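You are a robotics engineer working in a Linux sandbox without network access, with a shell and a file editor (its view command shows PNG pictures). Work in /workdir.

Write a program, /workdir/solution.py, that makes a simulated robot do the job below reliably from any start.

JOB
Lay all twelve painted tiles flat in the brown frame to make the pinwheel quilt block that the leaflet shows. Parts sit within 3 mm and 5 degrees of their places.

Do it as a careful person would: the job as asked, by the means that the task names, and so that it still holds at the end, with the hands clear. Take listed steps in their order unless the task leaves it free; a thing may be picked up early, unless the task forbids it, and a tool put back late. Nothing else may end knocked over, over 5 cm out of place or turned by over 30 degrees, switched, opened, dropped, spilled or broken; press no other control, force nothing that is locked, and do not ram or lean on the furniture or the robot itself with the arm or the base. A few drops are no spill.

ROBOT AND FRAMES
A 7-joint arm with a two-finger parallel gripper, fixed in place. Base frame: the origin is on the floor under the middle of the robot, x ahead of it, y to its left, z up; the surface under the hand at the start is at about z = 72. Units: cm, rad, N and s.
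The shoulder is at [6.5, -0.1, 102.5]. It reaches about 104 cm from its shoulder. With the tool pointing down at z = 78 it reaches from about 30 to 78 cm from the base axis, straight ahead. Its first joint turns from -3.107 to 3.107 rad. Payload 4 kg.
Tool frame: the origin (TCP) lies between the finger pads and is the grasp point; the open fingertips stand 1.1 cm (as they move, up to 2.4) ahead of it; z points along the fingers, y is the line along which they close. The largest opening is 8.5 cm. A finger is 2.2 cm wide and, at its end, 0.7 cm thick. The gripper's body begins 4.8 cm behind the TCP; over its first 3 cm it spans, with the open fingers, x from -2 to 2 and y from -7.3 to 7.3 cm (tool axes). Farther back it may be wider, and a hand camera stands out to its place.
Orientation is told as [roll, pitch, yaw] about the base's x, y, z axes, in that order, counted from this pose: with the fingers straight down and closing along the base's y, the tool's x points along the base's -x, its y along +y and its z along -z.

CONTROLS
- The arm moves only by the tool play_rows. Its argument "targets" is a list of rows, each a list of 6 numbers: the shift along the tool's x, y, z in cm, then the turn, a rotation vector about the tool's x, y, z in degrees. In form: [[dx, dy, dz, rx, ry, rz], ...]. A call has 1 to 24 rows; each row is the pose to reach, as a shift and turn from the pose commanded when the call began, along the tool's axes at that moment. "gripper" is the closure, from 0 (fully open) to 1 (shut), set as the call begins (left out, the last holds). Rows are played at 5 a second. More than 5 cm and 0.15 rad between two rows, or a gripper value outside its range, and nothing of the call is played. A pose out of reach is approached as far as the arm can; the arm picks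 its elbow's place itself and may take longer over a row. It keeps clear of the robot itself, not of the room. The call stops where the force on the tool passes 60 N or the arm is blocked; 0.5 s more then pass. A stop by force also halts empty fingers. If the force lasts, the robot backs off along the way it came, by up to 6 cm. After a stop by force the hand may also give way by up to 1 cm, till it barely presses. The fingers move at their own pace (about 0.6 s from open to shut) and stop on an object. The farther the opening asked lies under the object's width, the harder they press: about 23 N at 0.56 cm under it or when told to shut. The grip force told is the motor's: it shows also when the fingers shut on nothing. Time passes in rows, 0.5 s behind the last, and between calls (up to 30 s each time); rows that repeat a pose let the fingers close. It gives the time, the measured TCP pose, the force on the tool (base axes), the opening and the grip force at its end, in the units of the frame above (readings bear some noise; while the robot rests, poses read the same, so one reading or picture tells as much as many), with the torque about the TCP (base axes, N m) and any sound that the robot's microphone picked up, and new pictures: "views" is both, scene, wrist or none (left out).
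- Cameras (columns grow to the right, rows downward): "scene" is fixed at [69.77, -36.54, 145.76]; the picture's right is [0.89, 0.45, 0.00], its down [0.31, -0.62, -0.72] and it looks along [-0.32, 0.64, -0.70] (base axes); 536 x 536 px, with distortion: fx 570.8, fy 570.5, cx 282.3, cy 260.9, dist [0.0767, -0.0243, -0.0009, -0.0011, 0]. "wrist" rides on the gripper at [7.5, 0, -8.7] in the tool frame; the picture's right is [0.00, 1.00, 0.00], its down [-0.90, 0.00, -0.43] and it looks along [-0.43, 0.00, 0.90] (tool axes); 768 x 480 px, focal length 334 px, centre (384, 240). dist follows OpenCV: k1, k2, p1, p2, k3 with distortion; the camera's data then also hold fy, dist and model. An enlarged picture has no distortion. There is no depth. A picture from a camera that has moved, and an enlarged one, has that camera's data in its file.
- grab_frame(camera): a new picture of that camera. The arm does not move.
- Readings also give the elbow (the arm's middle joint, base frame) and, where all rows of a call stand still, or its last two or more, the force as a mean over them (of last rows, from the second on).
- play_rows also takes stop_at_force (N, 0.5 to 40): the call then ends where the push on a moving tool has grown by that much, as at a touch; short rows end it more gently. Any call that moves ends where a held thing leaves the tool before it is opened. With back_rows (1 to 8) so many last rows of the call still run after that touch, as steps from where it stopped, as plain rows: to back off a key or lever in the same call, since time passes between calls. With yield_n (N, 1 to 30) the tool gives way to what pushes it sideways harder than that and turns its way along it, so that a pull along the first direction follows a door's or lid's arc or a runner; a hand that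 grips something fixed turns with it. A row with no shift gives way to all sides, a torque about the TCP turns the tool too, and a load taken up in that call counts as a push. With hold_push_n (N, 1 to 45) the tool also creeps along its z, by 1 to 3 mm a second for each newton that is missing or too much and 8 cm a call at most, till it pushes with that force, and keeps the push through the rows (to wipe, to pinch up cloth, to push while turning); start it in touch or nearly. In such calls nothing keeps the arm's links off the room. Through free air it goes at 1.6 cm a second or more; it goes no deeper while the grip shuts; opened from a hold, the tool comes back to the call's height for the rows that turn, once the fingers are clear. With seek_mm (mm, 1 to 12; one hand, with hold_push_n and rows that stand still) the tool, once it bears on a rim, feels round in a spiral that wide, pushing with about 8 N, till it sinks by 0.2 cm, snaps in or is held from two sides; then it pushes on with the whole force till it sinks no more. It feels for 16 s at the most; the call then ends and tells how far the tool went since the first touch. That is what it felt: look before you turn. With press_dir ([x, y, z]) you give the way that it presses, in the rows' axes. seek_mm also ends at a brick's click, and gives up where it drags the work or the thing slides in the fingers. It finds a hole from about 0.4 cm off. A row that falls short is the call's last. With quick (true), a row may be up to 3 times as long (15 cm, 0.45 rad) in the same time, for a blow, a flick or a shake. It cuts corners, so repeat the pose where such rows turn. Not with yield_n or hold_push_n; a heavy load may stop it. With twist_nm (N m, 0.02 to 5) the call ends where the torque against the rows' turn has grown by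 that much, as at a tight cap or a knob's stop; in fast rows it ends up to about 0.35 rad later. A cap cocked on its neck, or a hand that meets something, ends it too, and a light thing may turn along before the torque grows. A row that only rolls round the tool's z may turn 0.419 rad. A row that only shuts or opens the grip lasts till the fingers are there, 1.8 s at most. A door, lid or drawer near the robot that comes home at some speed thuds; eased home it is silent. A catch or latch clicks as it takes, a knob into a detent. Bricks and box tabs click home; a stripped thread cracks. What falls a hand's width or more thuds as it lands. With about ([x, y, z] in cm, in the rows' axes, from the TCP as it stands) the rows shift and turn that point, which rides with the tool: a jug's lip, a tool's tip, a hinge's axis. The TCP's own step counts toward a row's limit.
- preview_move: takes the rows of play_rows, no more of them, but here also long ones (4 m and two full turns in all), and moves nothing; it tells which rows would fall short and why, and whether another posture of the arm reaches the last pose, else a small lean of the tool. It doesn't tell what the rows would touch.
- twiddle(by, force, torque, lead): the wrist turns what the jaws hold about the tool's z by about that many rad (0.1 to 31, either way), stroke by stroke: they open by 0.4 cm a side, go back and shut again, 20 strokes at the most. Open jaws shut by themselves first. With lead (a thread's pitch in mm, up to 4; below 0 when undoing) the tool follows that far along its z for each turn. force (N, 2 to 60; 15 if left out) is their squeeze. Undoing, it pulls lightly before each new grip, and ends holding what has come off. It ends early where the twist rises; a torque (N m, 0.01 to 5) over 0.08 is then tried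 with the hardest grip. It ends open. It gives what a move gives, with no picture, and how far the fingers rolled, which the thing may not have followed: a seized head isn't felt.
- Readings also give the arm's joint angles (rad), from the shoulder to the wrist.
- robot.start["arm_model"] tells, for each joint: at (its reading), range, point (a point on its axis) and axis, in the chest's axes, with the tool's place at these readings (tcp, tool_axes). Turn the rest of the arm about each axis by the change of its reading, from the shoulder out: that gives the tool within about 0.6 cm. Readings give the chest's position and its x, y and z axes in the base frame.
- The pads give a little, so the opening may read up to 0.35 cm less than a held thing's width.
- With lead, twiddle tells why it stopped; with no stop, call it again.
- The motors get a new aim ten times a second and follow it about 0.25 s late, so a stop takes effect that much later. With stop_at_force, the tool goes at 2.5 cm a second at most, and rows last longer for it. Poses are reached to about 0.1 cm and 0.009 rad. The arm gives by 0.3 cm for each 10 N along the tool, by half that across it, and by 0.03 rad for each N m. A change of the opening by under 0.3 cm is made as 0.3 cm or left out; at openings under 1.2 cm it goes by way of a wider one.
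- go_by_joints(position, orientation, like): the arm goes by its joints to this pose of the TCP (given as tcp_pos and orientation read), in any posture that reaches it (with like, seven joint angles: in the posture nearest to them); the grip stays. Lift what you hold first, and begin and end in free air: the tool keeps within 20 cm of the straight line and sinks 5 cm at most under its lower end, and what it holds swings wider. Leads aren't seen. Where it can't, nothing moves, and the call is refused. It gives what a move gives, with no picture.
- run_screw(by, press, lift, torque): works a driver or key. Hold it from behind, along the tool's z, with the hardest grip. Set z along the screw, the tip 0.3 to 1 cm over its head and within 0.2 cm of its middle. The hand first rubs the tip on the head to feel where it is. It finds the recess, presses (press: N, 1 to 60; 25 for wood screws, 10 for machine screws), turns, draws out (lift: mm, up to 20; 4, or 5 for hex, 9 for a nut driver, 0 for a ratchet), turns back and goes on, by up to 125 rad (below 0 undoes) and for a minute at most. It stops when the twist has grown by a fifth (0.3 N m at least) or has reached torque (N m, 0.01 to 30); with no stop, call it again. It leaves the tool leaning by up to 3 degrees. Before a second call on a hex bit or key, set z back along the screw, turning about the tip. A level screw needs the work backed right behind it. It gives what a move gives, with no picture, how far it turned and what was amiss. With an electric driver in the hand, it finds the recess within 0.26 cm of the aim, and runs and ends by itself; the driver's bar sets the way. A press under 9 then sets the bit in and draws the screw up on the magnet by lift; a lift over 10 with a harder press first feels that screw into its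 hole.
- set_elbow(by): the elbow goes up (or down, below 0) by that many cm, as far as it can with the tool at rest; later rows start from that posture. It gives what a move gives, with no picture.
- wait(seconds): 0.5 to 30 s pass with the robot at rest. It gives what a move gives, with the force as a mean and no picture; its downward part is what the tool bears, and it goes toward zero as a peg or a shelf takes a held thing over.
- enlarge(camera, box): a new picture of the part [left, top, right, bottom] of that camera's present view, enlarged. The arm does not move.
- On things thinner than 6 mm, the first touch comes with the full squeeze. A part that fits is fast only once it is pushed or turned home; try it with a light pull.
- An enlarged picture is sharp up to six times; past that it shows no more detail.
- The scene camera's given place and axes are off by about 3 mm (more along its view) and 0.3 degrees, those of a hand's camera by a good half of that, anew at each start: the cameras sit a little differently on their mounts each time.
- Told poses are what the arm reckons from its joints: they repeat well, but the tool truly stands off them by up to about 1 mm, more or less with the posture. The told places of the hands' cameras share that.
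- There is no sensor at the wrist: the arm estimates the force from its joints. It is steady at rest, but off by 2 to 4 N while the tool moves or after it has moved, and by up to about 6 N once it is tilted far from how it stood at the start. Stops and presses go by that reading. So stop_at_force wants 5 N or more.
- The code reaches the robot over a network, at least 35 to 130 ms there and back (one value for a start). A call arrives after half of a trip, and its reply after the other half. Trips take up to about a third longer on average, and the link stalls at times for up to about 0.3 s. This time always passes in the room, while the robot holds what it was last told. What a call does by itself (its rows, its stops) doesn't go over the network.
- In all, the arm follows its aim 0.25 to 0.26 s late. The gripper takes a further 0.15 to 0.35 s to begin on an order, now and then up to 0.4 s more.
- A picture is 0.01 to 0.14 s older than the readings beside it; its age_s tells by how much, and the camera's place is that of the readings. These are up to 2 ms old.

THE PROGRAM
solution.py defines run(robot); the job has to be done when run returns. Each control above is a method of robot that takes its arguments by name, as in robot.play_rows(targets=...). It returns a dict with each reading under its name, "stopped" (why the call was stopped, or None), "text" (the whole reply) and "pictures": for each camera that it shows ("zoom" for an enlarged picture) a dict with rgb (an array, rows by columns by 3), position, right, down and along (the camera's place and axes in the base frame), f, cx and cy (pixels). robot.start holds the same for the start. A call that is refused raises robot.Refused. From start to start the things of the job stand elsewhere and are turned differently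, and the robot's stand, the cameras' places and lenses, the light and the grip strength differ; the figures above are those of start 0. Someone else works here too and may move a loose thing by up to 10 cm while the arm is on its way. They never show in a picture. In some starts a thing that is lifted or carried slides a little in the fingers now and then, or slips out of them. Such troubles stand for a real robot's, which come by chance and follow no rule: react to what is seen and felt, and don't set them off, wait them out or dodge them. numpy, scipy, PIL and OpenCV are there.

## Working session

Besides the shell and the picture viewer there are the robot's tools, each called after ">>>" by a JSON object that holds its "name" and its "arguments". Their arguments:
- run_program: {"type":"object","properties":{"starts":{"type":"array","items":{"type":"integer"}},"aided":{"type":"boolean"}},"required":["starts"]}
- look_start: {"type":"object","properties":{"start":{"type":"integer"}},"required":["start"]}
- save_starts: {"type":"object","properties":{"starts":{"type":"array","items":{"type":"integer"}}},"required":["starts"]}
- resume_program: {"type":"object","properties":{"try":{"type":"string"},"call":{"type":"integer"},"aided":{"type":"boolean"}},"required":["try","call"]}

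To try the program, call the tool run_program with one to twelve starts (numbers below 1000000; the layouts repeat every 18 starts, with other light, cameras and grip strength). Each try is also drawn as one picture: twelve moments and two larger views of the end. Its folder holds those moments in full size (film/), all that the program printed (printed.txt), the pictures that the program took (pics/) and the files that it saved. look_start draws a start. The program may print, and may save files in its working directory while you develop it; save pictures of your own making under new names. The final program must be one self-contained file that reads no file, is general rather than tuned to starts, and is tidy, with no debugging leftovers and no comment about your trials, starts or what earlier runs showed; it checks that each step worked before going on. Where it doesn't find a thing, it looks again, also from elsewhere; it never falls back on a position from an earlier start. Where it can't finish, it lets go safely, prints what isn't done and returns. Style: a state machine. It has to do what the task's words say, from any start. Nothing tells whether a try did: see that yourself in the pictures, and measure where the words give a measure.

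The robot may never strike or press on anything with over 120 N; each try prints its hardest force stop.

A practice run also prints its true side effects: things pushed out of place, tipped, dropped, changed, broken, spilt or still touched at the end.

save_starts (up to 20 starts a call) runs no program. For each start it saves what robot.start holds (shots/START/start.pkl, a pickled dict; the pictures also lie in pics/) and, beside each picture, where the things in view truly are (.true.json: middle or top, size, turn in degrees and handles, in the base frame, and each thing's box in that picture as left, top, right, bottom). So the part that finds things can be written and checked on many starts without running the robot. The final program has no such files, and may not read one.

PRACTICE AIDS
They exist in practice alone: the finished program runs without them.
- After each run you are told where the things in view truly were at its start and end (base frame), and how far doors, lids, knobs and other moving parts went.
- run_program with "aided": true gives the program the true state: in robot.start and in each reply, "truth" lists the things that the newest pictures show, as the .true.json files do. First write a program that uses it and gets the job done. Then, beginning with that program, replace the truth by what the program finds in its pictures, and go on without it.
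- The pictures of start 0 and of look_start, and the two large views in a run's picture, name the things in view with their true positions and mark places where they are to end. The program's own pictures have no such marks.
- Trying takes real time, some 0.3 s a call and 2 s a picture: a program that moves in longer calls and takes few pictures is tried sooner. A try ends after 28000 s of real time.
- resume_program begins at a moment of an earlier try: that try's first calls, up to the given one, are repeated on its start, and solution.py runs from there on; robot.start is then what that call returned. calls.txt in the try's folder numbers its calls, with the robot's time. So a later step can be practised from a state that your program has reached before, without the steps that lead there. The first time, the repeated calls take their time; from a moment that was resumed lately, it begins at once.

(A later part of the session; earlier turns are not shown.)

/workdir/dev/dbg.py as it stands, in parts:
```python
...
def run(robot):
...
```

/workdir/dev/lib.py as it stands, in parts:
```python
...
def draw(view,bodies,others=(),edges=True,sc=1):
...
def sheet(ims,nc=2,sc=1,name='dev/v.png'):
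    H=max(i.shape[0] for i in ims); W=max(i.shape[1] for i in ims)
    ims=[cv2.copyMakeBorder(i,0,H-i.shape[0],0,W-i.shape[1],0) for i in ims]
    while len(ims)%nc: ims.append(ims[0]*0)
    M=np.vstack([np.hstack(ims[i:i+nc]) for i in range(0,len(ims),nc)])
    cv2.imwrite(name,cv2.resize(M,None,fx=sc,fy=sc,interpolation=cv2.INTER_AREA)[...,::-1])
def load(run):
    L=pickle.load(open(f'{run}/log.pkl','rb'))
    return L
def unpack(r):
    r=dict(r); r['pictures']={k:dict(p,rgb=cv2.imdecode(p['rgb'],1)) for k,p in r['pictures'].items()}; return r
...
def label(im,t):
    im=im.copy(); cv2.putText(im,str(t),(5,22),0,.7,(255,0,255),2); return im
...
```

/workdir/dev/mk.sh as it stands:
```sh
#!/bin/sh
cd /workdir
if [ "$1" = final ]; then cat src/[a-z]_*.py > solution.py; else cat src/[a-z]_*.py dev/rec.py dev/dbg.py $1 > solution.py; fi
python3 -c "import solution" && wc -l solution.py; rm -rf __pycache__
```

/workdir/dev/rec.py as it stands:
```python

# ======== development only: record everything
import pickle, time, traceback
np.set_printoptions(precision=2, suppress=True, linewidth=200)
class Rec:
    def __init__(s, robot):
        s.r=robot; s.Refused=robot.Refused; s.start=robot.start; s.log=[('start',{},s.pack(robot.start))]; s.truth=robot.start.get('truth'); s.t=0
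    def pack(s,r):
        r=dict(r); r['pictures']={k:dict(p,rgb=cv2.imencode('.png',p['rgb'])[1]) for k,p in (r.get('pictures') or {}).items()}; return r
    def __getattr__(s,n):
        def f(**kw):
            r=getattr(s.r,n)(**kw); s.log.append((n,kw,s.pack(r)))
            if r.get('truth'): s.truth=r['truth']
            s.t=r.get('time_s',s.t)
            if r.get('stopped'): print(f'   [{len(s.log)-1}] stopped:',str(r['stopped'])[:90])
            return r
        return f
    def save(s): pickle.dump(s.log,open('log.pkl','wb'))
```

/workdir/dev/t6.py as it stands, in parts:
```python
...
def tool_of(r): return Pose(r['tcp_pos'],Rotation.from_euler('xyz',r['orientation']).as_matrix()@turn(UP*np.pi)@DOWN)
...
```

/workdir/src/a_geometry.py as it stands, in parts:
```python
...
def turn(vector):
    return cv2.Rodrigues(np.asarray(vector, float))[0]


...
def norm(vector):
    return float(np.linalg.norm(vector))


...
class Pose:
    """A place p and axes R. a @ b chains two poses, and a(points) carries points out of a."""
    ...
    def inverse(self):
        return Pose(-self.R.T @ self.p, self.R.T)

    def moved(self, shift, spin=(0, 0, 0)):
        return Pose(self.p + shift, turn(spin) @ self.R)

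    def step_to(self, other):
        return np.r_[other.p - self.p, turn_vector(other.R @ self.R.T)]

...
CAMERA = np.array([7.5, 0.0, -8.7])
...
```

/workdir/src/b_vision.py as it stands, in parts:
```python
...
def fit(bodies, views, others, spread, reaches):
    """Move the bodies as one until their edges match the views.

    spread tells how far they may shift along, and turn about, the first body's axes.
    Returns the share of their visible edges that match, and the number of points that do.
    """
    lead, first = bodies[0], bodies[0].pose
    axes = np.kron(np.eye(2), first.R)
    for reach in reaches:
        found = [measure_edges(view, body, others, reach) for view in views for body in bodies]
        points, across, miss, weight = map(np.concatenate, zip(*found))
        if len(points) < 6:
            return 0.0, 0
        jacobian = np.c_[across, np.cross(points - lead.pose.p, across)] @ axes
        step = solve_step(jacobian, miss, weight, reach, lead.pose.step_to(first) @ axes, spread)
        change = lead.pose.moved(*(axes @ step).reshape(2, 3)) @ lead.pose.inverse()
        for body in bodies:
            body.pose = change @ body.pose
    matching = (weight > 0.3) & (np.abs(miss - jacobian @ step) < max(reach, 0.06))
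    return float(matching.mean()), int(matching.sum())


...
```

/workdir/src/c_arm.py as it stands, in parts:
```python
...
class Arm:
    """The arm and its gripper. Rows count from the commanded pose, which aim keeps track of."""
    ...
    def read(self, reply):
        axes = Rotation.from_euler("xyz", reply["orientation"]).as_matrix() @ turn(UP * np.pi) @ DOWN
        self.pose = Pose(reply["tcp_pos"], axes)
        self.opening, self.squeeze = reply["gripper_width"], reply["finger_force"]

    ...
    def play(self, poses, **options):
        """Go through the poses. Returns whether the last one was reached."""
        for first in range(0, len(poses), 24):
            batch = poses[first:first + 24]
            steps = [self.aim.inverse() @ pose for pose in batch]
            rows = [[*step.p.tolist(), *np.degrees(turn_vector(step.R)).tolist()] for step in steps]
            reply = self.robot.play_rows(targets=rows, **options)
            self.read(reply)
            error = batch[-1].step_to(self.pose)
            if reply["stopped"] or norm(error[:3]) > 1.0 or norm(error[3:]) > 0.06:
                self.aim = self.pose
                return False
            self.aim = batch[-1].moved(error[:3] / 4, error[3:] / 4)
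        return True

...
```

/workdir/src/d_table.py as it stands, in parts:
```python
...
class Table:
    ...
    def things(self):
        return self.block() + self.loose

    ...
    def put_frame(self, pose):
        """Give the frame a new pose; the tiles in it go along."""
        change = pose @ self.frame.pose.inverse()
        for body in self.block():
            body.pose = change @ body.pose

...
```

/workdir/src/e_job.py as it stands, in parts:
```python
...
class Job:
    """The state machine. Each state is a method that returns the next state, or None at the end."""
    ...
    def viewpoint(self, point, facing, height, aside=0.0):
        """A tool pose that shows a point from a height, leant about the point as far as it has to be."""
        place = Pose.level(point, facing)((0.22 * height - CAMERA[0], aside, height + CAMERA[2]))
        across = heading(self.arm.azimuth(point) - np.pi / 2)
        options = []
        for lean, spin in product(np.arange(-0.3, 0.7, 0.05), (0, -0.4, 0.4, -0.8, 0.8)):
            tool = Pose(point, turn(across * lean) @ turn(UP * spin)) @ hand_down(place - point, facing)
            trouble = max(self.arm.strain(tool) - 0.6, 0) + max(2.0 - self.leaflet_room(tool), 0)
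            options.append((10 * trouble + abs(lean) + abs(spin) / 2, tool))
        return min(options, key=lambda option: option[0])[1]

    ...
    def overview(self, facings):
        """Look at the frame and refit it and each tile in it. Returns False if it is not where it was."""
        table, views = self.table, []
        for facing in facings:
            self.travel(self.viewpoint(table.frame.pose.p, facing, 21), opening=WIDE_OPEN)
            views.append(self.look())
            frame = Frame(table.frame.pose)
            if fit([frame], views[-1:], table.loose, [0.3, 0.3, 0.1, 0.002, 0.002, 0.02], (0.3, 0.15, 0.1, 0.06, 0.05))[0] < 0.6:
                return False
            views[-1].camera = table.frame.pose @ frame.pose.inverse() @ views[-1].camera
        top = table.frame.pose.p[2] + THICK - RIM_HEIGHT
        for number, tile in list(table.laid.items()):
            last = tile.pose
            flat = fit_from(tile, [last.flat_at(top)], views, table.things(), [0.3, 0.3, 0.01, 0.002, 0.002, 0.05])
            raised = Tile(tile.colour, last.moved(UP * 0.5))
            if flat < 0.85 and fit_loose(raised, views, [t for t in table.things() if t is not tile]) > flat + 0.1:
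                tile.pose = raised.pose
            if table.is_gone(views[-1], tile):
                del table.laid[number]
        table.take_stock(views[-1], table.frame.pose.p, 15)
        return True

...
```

```bash
cd /workdir; cat $(ls -d runs/* | tail -1)/trace.txt | cut -c1-200
```

```text
[1] find_frame>touch_floor 
   [7] stopped: stopped in row 9: the force on the tool changed by as much as was asked; the commanded pos
[5] touch_floor>calibrate_camera 
[9] calibrate_camera>survey [ 0.21  0.02 -0.31] [36.06 41.07 74.1 ] -45.11
[19] survey>choose b y b r y c c c b b r y c
[29] choose>inspect slot 0 blue (1.1 65.5 73.9) cost 0.00
[29] inspect>pick q0.99 err(-0.07 0.07 -0.02) dyaw -0.4 tilt 1/0 cost 0.00 rp(-0 -0) swing -1.0
[33] pick>carry w 2.32 f 22.5
[38] align>align q(0.96 0.79) hold(0.06 0.06 -0.18)(0.0 -0.1 -0.0) at (-0.06 0.04 3.29) -0.3d t0.2 gaps(0.01 0.14)
[40] align>insert q(1.00 0.91) hold(0.04 0.01 -0.09)(-0.0 0.2 -0.0) at (0.01 0.13 1.75) 0.2d t0.5 gaps(-0.06 0.07)
[41] insert>release q(1.00 0.88) hold(0.01 0.02 -0.13)(-0.0 0.2 -0.0) at (-0.15 -0.20 0.18) 0.2d t0.1 gaps(0.26 0.24) q3 -0.6 sw 1.5
[47] verify>choose q(1.00 0.97 0.45) (0.04 0.10 0.00) -0.1d t0.0 gaps(-0.02 0.05) err(-0.02 -0.00 0.01) dyaw -0.2 tilt 0/0
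[49] choose>inspect slot 1 blue (8.7 63.5 73.9) cost 0.00
[49] inspect>pick q0.98 err(-0.10 0.10 -0.11) dyaw -0.0 tilt 1/0 cost 0.00 rp(0 -0) swing -0.7
[53] pick>carry w 2.32 f 22.5
[58] align>align q(1.00 0.87) hold(0.02 0.09 0.07)(0.0 0.3 -0.2) at (0.04 0.02 3.99) -0.1d t0.4 gaps(0.11 0.05 0.06)
[60] align>insert q(1.00 0.85) hold(0.05 0.05 0.09)(0.0 -0.0 -0.1) at (0.05 0.20 1.60) -0.2d t1.5 gaps(0.28 0.01 -0.14)
[61] insert>align q(0.89 0.08) hold(-0.01 0.06 0.09)(0.0 0.1 -0.2) at (0.08 1.27 0.10) -0.2d t29.7 gaps() q3 -0.3 sw -0.3
[65] align>refind_frame q(1.00 0.00) hold(0.02 0.07 0.06)(0.0 0.3 -0.2) at (0.00 0.05 0.47) -4.8d t84.9 gaps()
```

```bash
cd /workdir; python3 - <<'E'
def sub(f,a,b,n=1):
    s=open(f).read(); assert s.count(a)>=1,(f,a); open(f,'w').write(s.replace(a,b) if n==0 else s.replace(a,b,n))
sub('src/b_vision.py','''        change = lead.pose.moved(*(axes @ step).reshape(2, 3)) @ lead.pose.inverse()
''','''        change = Pose(lead.pose.p).moved(*(axes @ step).reshape(2, 3)) @ Pose(-lead.pose.p)
''')
sub('src/d_table.py','''        change = pose @ self.frame.pose.inverse()
''','''        step = self.frame.pose.step_to(pose)
        change = Pose(pose.p, turn(step[3:])) @ Pose(-self.frame.pose.p)
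''')
sub('dev/rec.py',"r=getattr(s.r,n)(**kw); s.log","t0=time.time(); r=getattr(s.r,n)(**kw); r['real']=time.time()-t0; s.log")
sub('dev/rec.py',"pickle.dump(s.log,open('log.pkl','wb'))","""pickle.dump(s.log,open('log.pkl','wb')); print('cpu',round(time.process_time()),{k:round(sum(l[2].get('real',0) for l in s.log if l[0]==k)) for k in ('play_rows','grab_frame')})""")
E
cat > dev/sub.py <<'E'
def sub(f,a,b,n=1):
    f='/workdir/'+f; s=open(f).read(); assert s.count(a)>=1,(f,a); open(f,'w').write(s.replace(a,b) if n==0 else s.replace(a,b,n))
E
cat > dev/replay.py <<'E'
# replay a recorded run against the present sources: python3 dev/replay.py RUN [last call]
__name__='x'; exec(open('/workdir/dev/t6.py').read()); exec(open('/workdir/dev/rec.py').read()); exec(open('/workdir/dev/dbg.py').read())
class Done(BaseException): pass
class Replay:
    class Refused(Exception): pass
    def __init__(s,L,last=None):
        s.L=L; s.last=last or len(L)-1; s.start=unpack(L[0][2]); s.log=[L[0]]; s.truth=s.start.get('truth')
    def __getattr__(s,n):
        def f(**kw):
            i=len(s.log)
            if i>s.last: raise Done
            if s.L[i][0]!=n: print('DIVERGED',i,n,s.L[i][0]); raise Done
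            s.log.append(s.L[i]); r=unpack(s.L[i][2]); s.truth=r.get('truth') or s.truth
            if 'tcp_pos' in r and n=='play_rows': s.sync=tool_of(r)
            return r
        return f
_play=Arm.play
def _p2(s,poses,**o):
    ok=True
    for first in range(0,len(poses),24):
        r=s.robot.play_rows(); s.read(r); s.aim=poses[min(first+23,len(poses)-1)]
        if r['stopped']: s.aim=s.pose; return False
        if norm(s.aim.p-s.pose.p)>.5: print('   (off by',s.aim.p-s.pose.p,')'); s.aim=s.pose
    return True
Arm.play=_p2
def replay(run,last=None):
    j=Job(Replay(load(run),last))
    try: j.run()
    except Done: pass
    return j
if sys.argv[0].endswith('replay.py'): replay(sys.argv[1],int(sys.argv[2]) if len(sys.argv)>2 else None)
E
time python3 dev/replay.py runs/009_start0 | tail -12 | cut -c1-200
```

```text
[38] align>align q(0.96 0.79) hold(0.06 0.06 -0.18)(0.0 -0.1 -0.0) at (-0.06 0.04 3.29) -0.3d t0.2 gaps(0.01 0.14)
[40] align>insert q(1.00 0.91) hold(0.04 0.01 -0.09)(-0.0 0.2 -0.0) at (0.01 0.13 1.75) 0.2d t0.5 gaps(-0.06 0.07)
[41] insert>release q(1.00 0.88) hold(0.01 0.02 -0.13)(-0.0 0.2 -0.0) at (-0.15 -0.20 0.18) 0.2d t0.1 gaps(0.26 0.24) q3 -0.6 sw 1.5
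[47] verify>choose q(1.00 0.97 0.45) (0.04 0.10 0.00) -0.1d t0.0 gaps(-0.02 0.05) err(-0.02 -0.00 0.01) dyaw -0.2 tilt 0/0
[49] choose>inspect slot 1 blue (8.7 63.5 73.9) cost 0.00
[49] inspect>pick q0.98 err(-0.10 0.10 -0.11) dyaw -0.0 tilt 1/0 cost 0.00 rp(0 0) swing -0.7
[53] pick>carry w 2.32 f 22.5
[58] align>align q(1.00 0.87) hold(0.02 0.09 0.07)(0.0 0.3 -0.2) at (0.04 0.02 3.99) -0.1d t0.4 gaps(0.11 0.05 0.06)
[60] align>insert q(1.00 0.84) hold(0.05 0.05 0.09)(0.0 -0.0 -0.1) at (0.06 0.19 1.61) -0.2d t0.6 gaps(0.27 0.03 -0.12)
[61] insert>release q(0.89 0.97) hold(-0.01 0.06 0.09)(0.0 0.1 -0.2) at (-0.22 -0.06 0.04) -0.1d t0.3 gaps(0.03 0.31 0.14) q3 -0.2 sw -0.3
   (off by [ 0.04  0.34 -3.89] )
DIVERGED 65 play_rows grab_frame
real	0m15.736s
user	0m15.881s
sys	0m0.306s
```

```bash
cd /workdir; dev/mk.sh
```

```text
1352 solution.py
```

>>> {"name": "run_program", "arguments": {"starts": [0], "aided": true}}

```text
start 0: the program ran to its end; ended at 198 s after 118 calls; force stops 0; side effects: none; picture: runs/010_start0/film.png
truly, at the start (base frame, cm): border strip middle [8.7, 63.4, 73.3], turned 46.0 degrees; red triangle tile middle [29.3, 57.2, 73.3], turned -35.0 degrees; cream triangle tile middle [38.6, 11.3, 72.9], turned 158.0 degrees; border strip middle [59.2, 14.4, 73.3], turned 43.0 degrees; yellow triangle tile middle [58.6, 26.8, 73.3], turned 50.0 degrees; cream triangle tile middle [11.9, 53.4, 73.3], turned -125.0 degrees; border strip middle [59.1, 2.8, 73.3], turned -162.0 degrees; red triangle tile middle [53.7, 34.1, 73.3], turned 69.0 degrees; cream triangle tile middle [17.5, 46.1, 73.3], turned -122.0 degrees; border strip middle [1.2, 65.4, 73.3], turned 38.0 degrees; yellow triangle tile middle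 [19.1, 63.4, 73.3], turned 145.0 degrees; cream triangle tile middle [42.2, 24.6, 73.3], turned -136.0 degrees; block frame middle [36.1, 41.0, 73.3], turned -45.0 degrees; quilt project board middle [34.6, 39.6, 72.3], turned -45.0 degrees
truly, at the end (base frame, cm): border strip middle [31.8, 47.0, 74.1], turned 45.0 degrees; red triangle tile middle [29.3, 57.2, 73.3], turned -35.0 degrees; cream triangle tile middle [38.5, 11.3, 72.9], turned 158.0 degrees; border strip middle [59.2, 14.4, 73.3], turned 43.0 degrees; yellow triangle tile middle [58.6, 26.8, 73.3], turned 50.0 degrees; cream triangle tile middle [11.9, 53.4, 73.3], turned -125.0 degrees; border strip middle [30.1, 36.7, 74.1], turned -45.0 degrees; red triangle tile middle [53.7, 34.1, 73.3], turned 69.0 degrees; cream triangle tile middle [17.5, 46.1, 73.3], turned -122.0 degrees; border strip middle [42.1, 45.3, 74.1], turned 135.0 degrees; yellow triangle tile middle [19.1, 63.4, 73.3], turned 145.0 degrees; cream triangle tile middle [42.2, 24.6, 73.3], turned -136.0 degrees; block frame middle [36.0, 41.0, 73.3], turned -45.0 degrees; quilt project board middle [34.6, 39.6, 72.3], turned -45.0 degrees; quilt block leaflet middle [58.3, 57.3, 85.3], turned -39.0 degrees
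cpu 25 {'play_rows': 189, 'grab_frame': 57}
[119] give_up>None
```

```bash
cd /workdir; cat $(ls -d runs/* | tail -1)/trace.txt | cut -c1-200
```

```text
[1] find_frame>touch_floor 
   [7] stopped: stopped in row 10: the force on the tool changed by as much as was asked; the commanded po
[5] touch_floor>calibrate_camera 
[9] calibrate_camera>survey [ 0.21  0.03 -0.31] [36.07 41.06 74.11] -45.07
[19] survey>choose b y b r y c c c b b r y c
[29] choose>inspect slot 0 blue (1.2 65.5 73.9) cost 0.00
[29] inspect>pick q0.99 err(-0.09 0.04 -0.03) dyaw -0.3 tilt 1/0 cost 0.00 rp(0 0) swing -1.0
[33] pick>carry w 2.32 f 22.5
[38] align>align q(0.96 0.83) hold(0.02 0.01 -0.11)(0.0 -0.4 -0.1) at (0.01 -0.04 3.34) -0.5d t0.3 gaps(0.06 0.07)
[40] align>insert q(1.00 0.83) hold(0.02 0.01 -0.07)(0.0 -0.1 -0.1) at (0.06 0.09 1.62) -0.0d t0.3 gaps(-0.01 0.03)
[41] insert>release q(1.00 0.90) hold(0.01 -0.02 -0.01)(0.0 0.1 -0.1) at (-0.17 -0.26 0.10) 0.0d t0.2 gaps(0.35 0.26) q3 -0.6 sw 1.5
[47] verify>choose q(1.00 0.70 0.43) (0.05 0.09 0.00) -0.0d t0.0 gaps(-0.01 0.03) err(0.02 0.00 0.03) dyaw -0.1 tilt 0/0
[49] choose>inspect slot 1 blue (8.6 63.5 74.0) cost 0.00
[49] inspect>pick q1.00 err(-0.08 0.06 -0.06) dyaw -0.0 tilt 1/0 cost 0.00 rp(0 0) swing -0.7
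[53] pick>carry w 2.32 f 22.6
[58] align>align q(0.98 0.87) hold(0.08 0.02 -0.08)(0.0 0.2 -0.0) at (0.11 -0.00 3.80) 0.1d t0.5 gaps(0.12 -0.02 0.08)
[60] align>insert q(1.00 0.85) hold(0.05 0.03 -0.08)(0.0 -0.1 -0.1) at (0.05 0.22 1.61) 0.0d t0.6 gaps(0.33 0.04 -0.13)
[61] insert>release q(0.98 0.93) hold(0.00 0.03 -0.04)(0.0 0.2 0.0) at (-0.14 -0.09 0.12) 0.1d t0.6 gaps(0.03 0.23 0.17) q3 -0.2 sw -0.3
[67] verify>choose q(1.00 1.00 0.72) (0.05 0.09 -0.00) -0.1d t0.0 gaps(0.21 0.04 -0.01) err(-0.04 0.06 0.04) dyaw -0.1 tilt 0/0
[69] choose>inspect slot 2 blue (59.1 2.8 74.1) cost 0.00
[69] inspect>pick q0.99 err(-0.02 0.03 0.02) dyaw -0.5 tilt 2/0 cost 0.00 rp(0 0) swing 0.3
[73] pick>carry w 2.32 f 22.3
[78] align>align q(0.98 0.90) hold(0.05 0.02 -0.09)(0.0 1.0 0.1) at (0.10 0.17 4.65) 0.3d t0.9 gaps(0.29 -0.02 -0.11)
[80] align>insert q(0.96 0.88) hold(0.06 0.05 -0.10)(0.0 0.3 0.1) at (0.08 0.21 1.68) 0.2d t0.9 gaps(0.33 0.01 -0.14)
[81] insert>release q(1.00 0.86) hold(0.05 0.02 -0.04)(0.0 0.7 0.1) at (-0.12 -0.11 0.24) 0.2d t0.5 gaps(0.01 0.20 0.17) q3 -0.6 sw 1.4
[87] verify>refind_frame q() (0.06 0.11 0.00) 0.0d t0.0 gaps(0.21 0.03 -0.02) err(-0.05 0.07 -0.01) dyaw -0.1 tilt 0/0
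[89] refind_frame>verify 
[92] verify>refind_frame q() (0.06 0.11 0.00) 0.0d t0.0 gaps(0.21 0.03 -0.02) err(-0.13 0.04 -0.03) dyaw -0.0 tilt 0/0
[94] refind_frame>verify 
[97] verify>refind_frame q() (0.06 0.11 0.00) 0.0d t0.0 gaps(0.21 0.03 -0.02) err(-0.09 0.07 -0.02) dyaw -0.1 tilt 0/0
[99] refind_frame>verify 
[102] verify>refind_frame q() (0.06 0.11 0.00) 0.0d t0.0 gaps(0.21 0.03 -0.02) err(-0.16 0.04 -0.02) dyaw -0.0 tilt 0/0
[104] refind_frame>verify 
[107] verify>refind_frame q() (0.06 0.11 -0.00) 0.0d t0.0 gaps(0.21 0.03 -0.02) err(-0.09 0.06 -0.01) dyaw -0.1 tilt 0/0
[109] refind_frame>verify 
[112] verify>refind_frame q() (0.06 0.11 -0.00) 0.0d t0.0 gaps(0.21 0.03 -0.02) err(-0.14 0.03 -0.02) dyaw -0.0 tilt 0/0
[114] refind_frame>verify 
[117] verify>refind_frame q() (0.06 0.11 -0.00) 0.0d t0.0 gaps(0.21 0.03 -0.02) err(-0.09 0.07 -0.02) dyaw -0.1 tilt 0/0
[119] refind_frame>give_up 
Not done
[119] give_up>None 
```

```bash
cd /workdir; python3 - <<'E'
exec(open('dev/sub.py').read())
sub('src/e_job.py',"fit([frame], views[-1:], table.loose, [0.3","fit([frame], views[-1:], table.things()[1:], [0.3")
E
cat > dev/t8.py <<'E'
exec(open('/workdir/dev/replay.py').read())
want=[int(x) for x in sys.argv[2].split(',')]; ims=[]; box=[int(x) for x in sys.argv[3].split(',')] if len(sys.argv)>3 else (134,0,634,340)
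sc=float(sys.argv[4]) if len(sys.argv)>4 else 1.5
_look=Job.look; pend=[]
def flush(j):
    for i,v in pend:
        b=j.table.things()+([j.tile] if j.held else []); im=draw(v,[x for x in b if norm(x.pose.p-v.camera.p)<32],b,sc=sc)
        ims.append(label(im[int(box[1]*sc):int(box[3]*sc),int(box[0]*sc):int(box[2]*sc)],i))
    pend.clear()
def look(j):
    v=_look(j); i=len(j.robot.log)-1
    if i in want: pend.append((i,v))
    return v
Job.look=look
_p3=Arm.play
def p3(s,*a,**k):
    flush(J); return _p3(s,*a,**k)
Arm.play=p3
import io,contextlib
J=Job(Replay(load(sys.argv[1]),max(want))); buf=io.StringIO()
try:
    with contextlib.redirect_stdout(buf): J.run()
except Done: flush(J)
print('\n'.join(x[:200] for x in buf.getvalue().splitlines()[-4:]))
sheet(ims,2)
E
python3 dev/t8.py runs/010_start0 48,60,63,88
```

```text
[80] align>insert q(0.96 0.88) hold(0.06 0.05 -0.10)(0.0 0.3 0.1) at (0.08 0.21 1.68) 0.2d t0.9 gaps(0.33 0.01 -0.14)
[81] insert>release q(1.00 0.86) hold(0.05 0.02 -0.04)(0.0 0.7 0.1) at (-0.12 -0.11 0.24) 0.2d t0.5 gaps(0.01 0.20 0.17) q3 -0.6 sw 1.4
[87] verify>choose q(1.00 1.00 1.00 0.97 0.48) (-0.04 0.09 -0.01) -0.1d t0.1 gaps(0.20 0.13 -0.00) err(0.03 0.02 -0.02) dyaw -0.2 tilt 0/0
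[89] choose>inspect slot 3 blue (59.1 14.4 73.9) cost 0.00
```

View /workdir/dev/v.png

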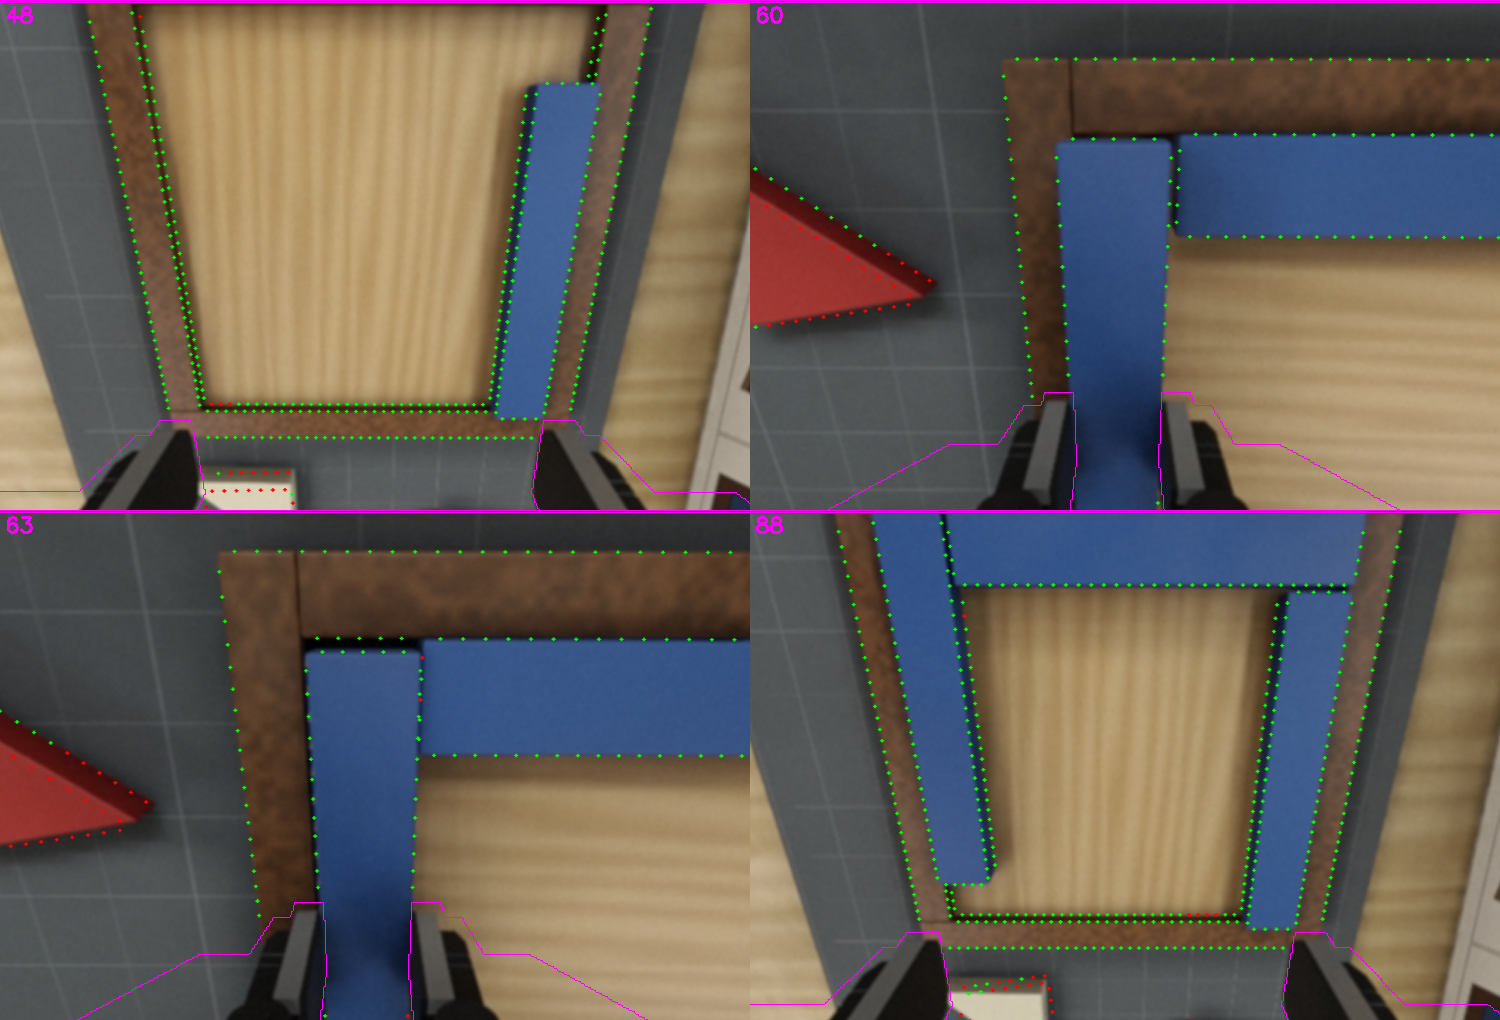

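```bash
cd /workdir; python3 - <<'E'
exec(open('dev/sub.py').read())
sub('src/e_job.py',"self.viewpoint(table.frame.pose.p, facing, 21)","self.viewpoint(table.frame.pose.p, facing, 24)")
sub('src/e_job.py',"(0.22 * height - CAMERA[0]","(0.24 * height - CAMERA[0]")
E
dev/mk.sh
```

```text
1352 solution.py
```

>>> {"name": "run_program", "arguments": {"starts": [0,13], "aided": true}}

```text
start 0: the program ran to its end; ended at 388 s after 273 calls; force stops 0; side effects: none; picture: runs/011_start0/film.png
truly, at the start (base frame, cm): border strip middle [8.7, 63.4, 73.3], turned 46.0 degrees; red triangle tile middle [29.3, 57.2, 73.3], turned -35.0 degrees; cream triangle tile middle [38.6, 11.3, 72.9], turned 158.0 degrees; border strip middle [59.2, 14.4, 73.3], turned 43.0 degrees; yellow triangle tile middle [58.6, 26.8, 73.3], turned 50.0 degrees; cream triangle tile middle [11.9, 53.4, 73.3], turned -125.0 degrees; border strip middle [59.1, 2.8, 73.3], turned -162.0 degrees; red triangle tile middle [53.7, 34.1, 73.3], turned 69.0 degrees; cream triangle tile middle [17.5, 46.1, 73.3], turned -122.0 degrees; border strip middle [1.2, 65.4, 73.3], turned 38.0 degrees; yellow triangle tile middle [19.1, 63.4, 73.3], turned 145.0 degrees; cream triangle tile middle [42.2, 24.6, 73.3], turned -136.0 degrees; block frame middle [36.1, 41.0, 73.3], turned -45.0 degrees; quilt project board middle [34.6, 39.6, 72.3], turned -45.0 degrees
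truly, at the end (base frame, cm): border strip middle [31.8, 47.0, 74.1], turned 45.0 degrees; red triangle tile middle [31.9, 41.1, 74.1], turned -135.0 degrees; cream triangle tile middle [40.5, 41.0, 74.1], turned -135.0 degrees; border strip middle [40.3, 35.0, 74.1], turned 45.0 degrees; yellow triangle tile middle [35.9, 36.8, 74.1], turned -44.0 degrees; cream triangle tile middle [31.8, 41.0, 74.1], turned 45.0 degrees; border strip middle [30.1, 36.8, 74.1], turned -45.0 degrees; red triangle tile middle [40.4, 40.9, 74.1], turned 45.0 degrees; cream triangle tile middle [36.0, 45.4, 74.1], turned -45.0 degrees; border strip middle [42.1, 45.3, 74.1], turned 135.0 degrees; yellow triangle tile middle [36.3, 45.2, 74.1], turned 136.0 degrees; cream triangle tile middle [36.1, 36.7, 74.1], turned 134.0 degrees; block frame middle [36.1, 41.0, 73.3], turned -45.0 degrees; quilt project board middle [34.6, 39.6, 72.3], turned -45.0 degrees; quilt block leaflet middle [58.3, 57.3, 85.3], turned -39.0 degrees
cpu 32 {'play_rows': 457, 'grab_frame': 117}
  11 (0.07 0.03 -0.00) -0.4d t0.1 (0.07 0.01 0.00)

start 13: the program ran to its end; ended at 416 s after 291 calls; force stops 0; side effects: none; picture: runs/011_start13/film.png
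truly, at the start (base frame, cm): border strip middle [52.8, 36.9, 73.3], turned 166.0 degrees; red triangle tile middle [56.1, 14.7, 73.3], turned -80.0 degrees; cream triangle tile middle [46.5, -17.7, 73.3], turned 57.0 degrees; border strip middle [47.0, -36.7, 73.3], turned -2.0 degrees; yellow triangle tile middle [55.4, -27.5, 73.3], turned 5.0 degrees; cream triangle tile middle [41.2, 24.4, 73.3], turned -170.0 degrees; border strip middle [48.0, -42.5, 73.3], turned 1.0 degrees; red triangle tile middle [63.4, -27.8, 73.1], turned 179.0 degrees; cream triangle tile middle [32.4, 1.3, 73.3], turned 8.0 degrees; border strip middle [55.8, 43.3, 73.1], turned -3.0 degrees; yellow triangle tile middle [53.4, 26.3, 73.3], turned 100.0 degrees; cream triangle tile middle [36.3, -23.2, 73.3], turned -164.0 degrees; block frame middle [49.5, -1.5, 73.3], turned -90.0 degrees; quilt project board middle [47.5, -1.5, 72.3], turned -90.0 degrees; quilt block leaflet middle [76.8, 5.8, 85.3], turned -98.0 degrees
truly, at the end (base frame, cm): border strip middle [38.6, 8.9, 74.1], turned -9.0 degrees; red triangle tile middle [55.2, 24.1, 73.3], turned -141.0 degrees; cream triangle tile middle [46.5, -17.7, 73.3], turned 57.0 degrees; border strip middle [43.1, -0.2, 74.1], turned 83.0 degrees; yellow triangle tile middle [55.4, -27.5, 73.3], turned 5.0 degrees; cream triangle tile middle [41.2, 24.4, 73.3], turned -170.0 degrees; border strip middle [29.3, 4.3, 74.1], turned 81.0 degrees; red triangle tile middle [33.9, 5.4, 74.1], turned 171.0 degrees; cream triangle tile middle [28.8, -7.0, 73.0], turned 36.0 degrees; border strip middle [33.9, -5.1, 74.1], turned 171.0 degrees; yellow triangle tile middle [52.1, 29.6, 73.3], turned 122.0 degrees; cream triangle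 tile middle [36.3, -23.2, 73.3], turned -164.0 degrees; quilt project board middle [47.5, -1.5, 72.3], turned -90.0 degrees; quilt block leaflet middle [76.8, 5.8, 85.3], turned -98.0 degrees; block frame middle [36.3, 1.9, 73.3], turned 81.0 degrees
cpu 37 {'play_rows': 467, 'grab_frame': 105}
[292] give_up>None
```

```bash
cd /workdir; tail -n +30 runs/011_start0/trace.txt | cut -c1-170
```

```text
[98] align>align q(0.91 0.86) hold(-0.02 0.03 -0.11)(0.0 0.1 -0.0) at (0.07 0.04 3.87) 0.1d t0.5 gaps(0.16 0.09 0.02 0.04)
[100] align>insert q(0.98 0.80) hold(-0.02 0.04 -0.08)(0.0 0.2 0.0) at (0.29 0.22 1.58) 0.6d t0.1 gaps(0.38 0.30 -0.21 -0.20)
[101] insert>release q(1.00 0.78) hold(-0.02 0.04 -0.01)(0.0 0.0 0.1) at (-0.05 -0.10 0.17) 0.1d t0.2 gaps(0.03 -0.05 0.14 0.18) q3 -0.2 sw -0.0
[107] verify>choose q(1.00 1.00 0.96 1.00 0.98) (0.05 0.07 0.00) 0.0d t0.1 gaps(0.16 0.20 0.04 0.01) err(0.04 0.06 0.01) dyaw 0.2 tilt 0/0
[109] choose>inspect slot 4 red (27.2 56.8 73.9) cost 0.00
[109] inspect>pick q1.00 err(-0.01 0.01 0.00) dyaw -0.1 tilt 1/0 cost 0.00 rp(0 0) swing 0.5
[113] pick>carry w 4.16 f 22.5
[118] align>align q(1.00 0.86) hold(-0.19 0.01 -0.21)(-0.1 1.6 -0.3) at (-0.16 -0.01 3.24) 0.1d t1.9 gaps(0.01 0.08)
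[120] align>insert q(1.00 0.82) hold(-0.16 0.00 -0.17)(-0.2 1.9 -0.4) at (0.17 -0.05 1.66) -0.2d t0.2 gaps(0.27 0.29)
[121] insert>release q(1.00 0.84) hold(-0.14 0.02 -0.14)(-0.3 1.7 -0.3) at (-0.06 0.02 0.47) -0.2d t0.1 gaps(0.05 0.17) q3 -0.0 sw -1.0
[127] verify>choose q(1.00 0.94 0.89 1.00 0.97 0.29) (0.03 0.09 0.00) 0.2d t0.1 gaps(0.06 0.27) err(-0.07 0.11 0.01) dyaw 0.2 tilt 0/0
[129] choose>inspect slot 5 red (54.4 32.5 73.5) cost 0.46
[129] inspect>pick q1.00 err(0.01 0.00 0.06) dyaw 0.1 tilt 0/0 cost 0.00 rp(0 0) swing -0.2
[133] pick>carry w 4.16 f 22.3
[138] align>align q(1.00 0.97) hold(0.11 -0.03 -0.25)(-0.1 -1.4 -0.0) at (0.12 -0.07 3.23) 0.2d t1.2 gaps(0.21 0.26 0.12)
[140] align>insert q(1.00 0.96) hold(0.10 -0.02 -0.20)(-0.2 -1.3 -0.1) at (0.35 0.08 1.67) 0.6d t0.1 gaps(0.46 0.30 0.30)
[141] insert>release q(1.00 0.98) hold(0.06 0.02 -0.15)(-0.1 -0.6 -0.0) at (-0.09 0.02 0.45) 0.2d t0.9 gaps(0.13 0.05 0.22) q3 -0.0 sw -0.8
[147] verify>choose q(1.00 0.93 0.89 1.00 0.83 0.97 1.00 0.31) (-0.16 0.05 0.00) 0.3d t0.0 gaps(0.09 -0.02 0.22) err(0.03 -0.00 -0.03) dyaw 0.3 tilt 0/0
[149] choose>inspect slot 6 yellow (21.0 63.8 74.6) cost 0.00
[149] inspect>pick q1.00 err(0.02 0.02 -0.01) dyaw 0.0 tilt 0/0 cost 0.00 rp(-0 0) swing 0.4
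[153] pick>carry w 4.16 f 22.1
[158] align>align q(1.00 0.89) hold(0.13 -0.05 -0.23)(-0.1 -0.8 -0.2) at (0.14 -0.08 3.79) -0.0d t0.8 gaps(0.19 0.21 -0.17 0.21)
[160] align>insert q(1.00 0.93) hold(0.07 -0.03 -0.13)(-0.1 0.1 -0.2) at (0.02 0.19 1.72) 1.0d t0.7 gaps(-0.06 0.28 0.17 0.12)
[161] insert>release q(0.97 0.93) hold(0.06 -0.01 -0.13)(-0.1 -0.6 -0.1) at (0.13 0.09 0.45) 1.1d t0.4 gaps(0.08 0.29 0.08 0.02) q3 -0.4 sw 0.6
[167] verify>choose q(1.00 1.00 0.86 0.91 0.98 0.96 1.00 0.93) (0.08 0.17 -0.00) 0.7d t0.0 gaps(-0.00 0.31 0.26 0.07) err(-0.01 -0.03 -0.01) dyaw -0.3 tilt 0/0
[169] choose>inspect slot 7 yellow (58.7 24.6 73.9) cost 0.00
[169] inspect>pick q1.00 err(-0.06 0.07 0.02) dyaw -0.1 tilt 0/0 cost 0.00 rp(-0 -0) swing -0.4
[173] pick>carry w 4.16 f 22.2
[178] align>align q(1.00 0.95) hold(0.03 0.06 -0.14)(-0.0 0.4 -0.2) at (-0.03 -0.00 3.34) -0.6d t0.6 gaps(0.04 0.19 0.24 0.21 0.25)
[180] align>insert q(0.96 0.93) hold(0.00 0.04 -0.11)(-0.0 0.6 -0.3) at (0.02 -0.08 1.61) 0.0d t0.2 gaps(0.19 0.15 0.16 0.17 0.21)
[181] insert>release q(1.00 0.94) hold(-0.03 0.02 -0.15)(-0.0 0.1 -0.3) at (0.04 0.01 0.47) 0.0d t0.3 gaps(0.14 0.23 0.14 0.27 0.30) q3 0.4 sw -2.5
[187] verify>choose q(0.97 0.91 0.91 1.00 0.88 1.00 0.94 0.96 0.47) (-0.01 0.12 -0.00) 0.5d t0.1 gaps(0.03 0.26 0.18 0.42 0.45) err(0.01 0.11 -0.03) dyaw -0.4 tilt 0/0
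[189] choose>inspect slot 8 cream (40.2 12.0 73.7) cost 0.00
[189] inspect>pick q0.98 err(-0.05 -0.07 0.31) dyaw 0.9 tilt 8/9 cost 0.00 rp(0 0) swing -1.5
[193] pick>carry w 4.16 f 22.4
[198] align>align q(0.98 0.96) hold(-0.02 -0.03 -0.11)(-0.0 1.1 0.0) at (0.10 0.09 3.31) -0.0d t1.2 gaps(-0.05 0.25 0.13 0.18 -0.16 0.36)
[200] align>insert q(1.00 1.00) hold(0.00 0.01 -0.08)(-0.0 1.1 0.1) at (0.26 -0.09 1.66) 0.4d t0.4 gaps(-0.02 0.10 0.39 0.01 0.11 0.54)
[201] insert>release q(1.00 0.95) hold(-0.01 0.02 -0.07)(-0.1 1.1 0.1) at (0.18 -0.10 0.59) 0.4d t0.3 gaps(0.04 0.09 0.34 0.00 0.07 0.46) q3 0.1 sw -0.9
[207] verify>choose q(0.87 0.91 0.90 1.00 0.89 0.97 0.84 0.95 0.92 1.00 0.28) (0.22 -0.07 0.00) -0.1d t0.0 gaps(0.02 0.08 0.30 0.01 -0.06 0.49) err(-0.02 0.05 0.01) dyaw 
[209] choose>inspect slot 9 cream (16.9 48.1 73.9) cost 0.00
[209] inspect>pick q1.00 err(-0.02 0.05 0.00) dyaw -0.4 tilt 0/0 cost 0.00 rp(0 0) swing -1.1
[213] pick>carry w 4.16 f 22.2
[218] align>align q(0.98 0.88) hold(-0.08 0.03 -0.03)(0.0 -0.1 -0.0) at (-0.01 0.07 4.26) -0.2d t0.1 gaps(0.24 0.06 -0.12 0.35 0.31 0.14 0.41)
[220] align>insert q(0.98 0.92) hold(-0.07 0.04 0.00)(0.1 -0.1 0.0) at (0.11 -0.14 1.71) 0.2d t0.1 gaps(0.05 0.10 0.13 0.25 0.12 0.41 0.28)
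[221] insert>release q(1.00 0.92) hold(-0.02 -0.01 0.01)(0.1 -0.3 0.0) at (0.11 -0.06 1.07) 0.3d t0.1 gaps(0.12 0.05 0.07 0.25 0.20 0.36 0.32) q3 -0.3 sw 0.6
[227] verify>choose q(1.00 0.98 0.79 0.97 0.94 0.84 0.97 0.81 0.94 0.87 0.97 1.00 1.00 0.93) (0.16 -0.02 0.00) -0.0d t0.0 gaps(0.13 0.00 -0.00 0.23 0.16 0.34 0.42) err(0.
[229] choose>inspect slot 10 cream (11.4 55.7 73.8) cost 0.00
[229] inspect>pick q1.00 err(-0.02 0.08 0.07) dyaw -0.0 tilt 0/0 cost 0.00 rp(0 0) swing -1.3
[233] pick>carry w 4.16 f 21.7
[238] align>align q(0.98 0.80) hold(-0.05 -0.00 -0.11)(0.0 0.4 0.2) at (-0.14 -0.05 3.73) 0.2d t0.5 gaps(0.24 0.29 0.09 0.08 0.17 -0.12 0.22 0.19)
[240] align>insert q(0.96 0.80) hold(-0.04 -0.03 -0.11)(0.1 0.2 0.2) at (0.16 -0.12 1.65) 0.8d t0.2 gaps(0.11 0.14 -0.01 0.39 0.49 0.17 0.53 0.23)
[241] insert>release q(1.00 0.81) hold(-0.02 0.03 -0.09)(0.1 0.8 0.1) at (0.14 -0.08 0.65) 0.2d t0.7 gaps(0.10 0.11 0.07 0.30 0.45 0.10 0.44 0.26) q3 -0.8 sw 2.2
[247] verify>choose q(0.88 0.94 0.74 1.00 0.95 0.89 1.00 0.87 0.84 0.97 1.00 1.00 1.00 0.89 0.62) (0.08 -0.07 -0.00) -0.1d t0.0 gaps(0.10 0.11 0.03 0.33 0.40 -0.16 0.37 0
[249] choose>inspect slot 11 cream (42.3 26.9 74.2) cost 0.00
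[249] inspect>pick q1.00 err(-0.02 0.01 0.03) dyaw -0.2 tilt 1/0 cost 0.00 rp(0 0) swing -0.7
[253] pick>carry w 4.16 f 22.0
[258] align>align q(0.87 0.84) hold(-0.08 -0.02 -0.03)(0.0 0.2 0.3) at (0.00 -0.02 3.97) 0.2d t0.2 gaps(0.15 0.14 0.17 0.13 0.22 0.21 0.25 0.16 0.19)
[260] align>insert q(0.98 0.87) hold(-0.08 0.02 -0.02)(0.1 -0.2 0.3) at (-0.02 -0.03 1.63) 0.2d t0.3 gaps(0.14 0.17 0.15 0.12 0.21 0.19 0.24 0.16 0.16)
[261] insert>release q(1.00 0.85) hold(-0.06 -0.03 -0.02)(0.1 -0.3 0.2) at (0.11 -0.01 1.06) 0.1d t0.0 gaps(0.15 0.07 0.27 0.20 0.28 0.20 0.31 0.22 0.27) q3 0.3 sw -2.4
[267] verify>choose q(0.89 1.00 0.88 0.84 0.86 0.55 0.95 0.92 0.86 0.95 1.00 1.00 1.00 1.00 0.55) (0.08 0.04 -0.00) -0.4d t0.1 gaps(0.14 0.06 0.08 0.19 0.19 0.18 0.23 0.1
[269] choose>finish 
All twelve tiles lie in their places.
[269] finish>None 
  0 (0.05 0.08 -0.00) 0.0d t0.0 (0.09 0.00 0.00)
  1 (0.07 0.04 0.01) -0.1d t0.1 (0.08 0.00 0.01)
  2 (0.04 0.07 0.00) 0.1d t0.1 (0.08 0.00 0.01)
  3 (0.03 0.08 -0.00) 0.1d t0.1 (0.09 0.00 -0.00)
  4 (0.12 0.03 0.01) 0.2d t0.1 (0.13 0.00 0.01)
  5 (-0.19 0.00 -0.00) -0.1d t0.1 (0.19 0.00 0.00)
  6 (0.06 0.16 0.00) 0.6d t0.1 (0.18 0.01 0.01)
  7 (0.02 0.12 -0.00) 0.3d t0.1 (0.13 0.00 0.00)
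  8 (0.24 -0.08 -0.00) -0.2d t0.1 (0.26 0.00 0.00)
  9 (0.12 -0.01 0.01) -0.0d t0.1 (0.12 0.00 0.01)
  10 (0.08 -0.07 0.00) -0.1d t0.1 (0.11 0.00 0.01)
  11 (0.07 0.03 -0.00) -0.4d t0.1 (0.07 0.01 0.00)
```

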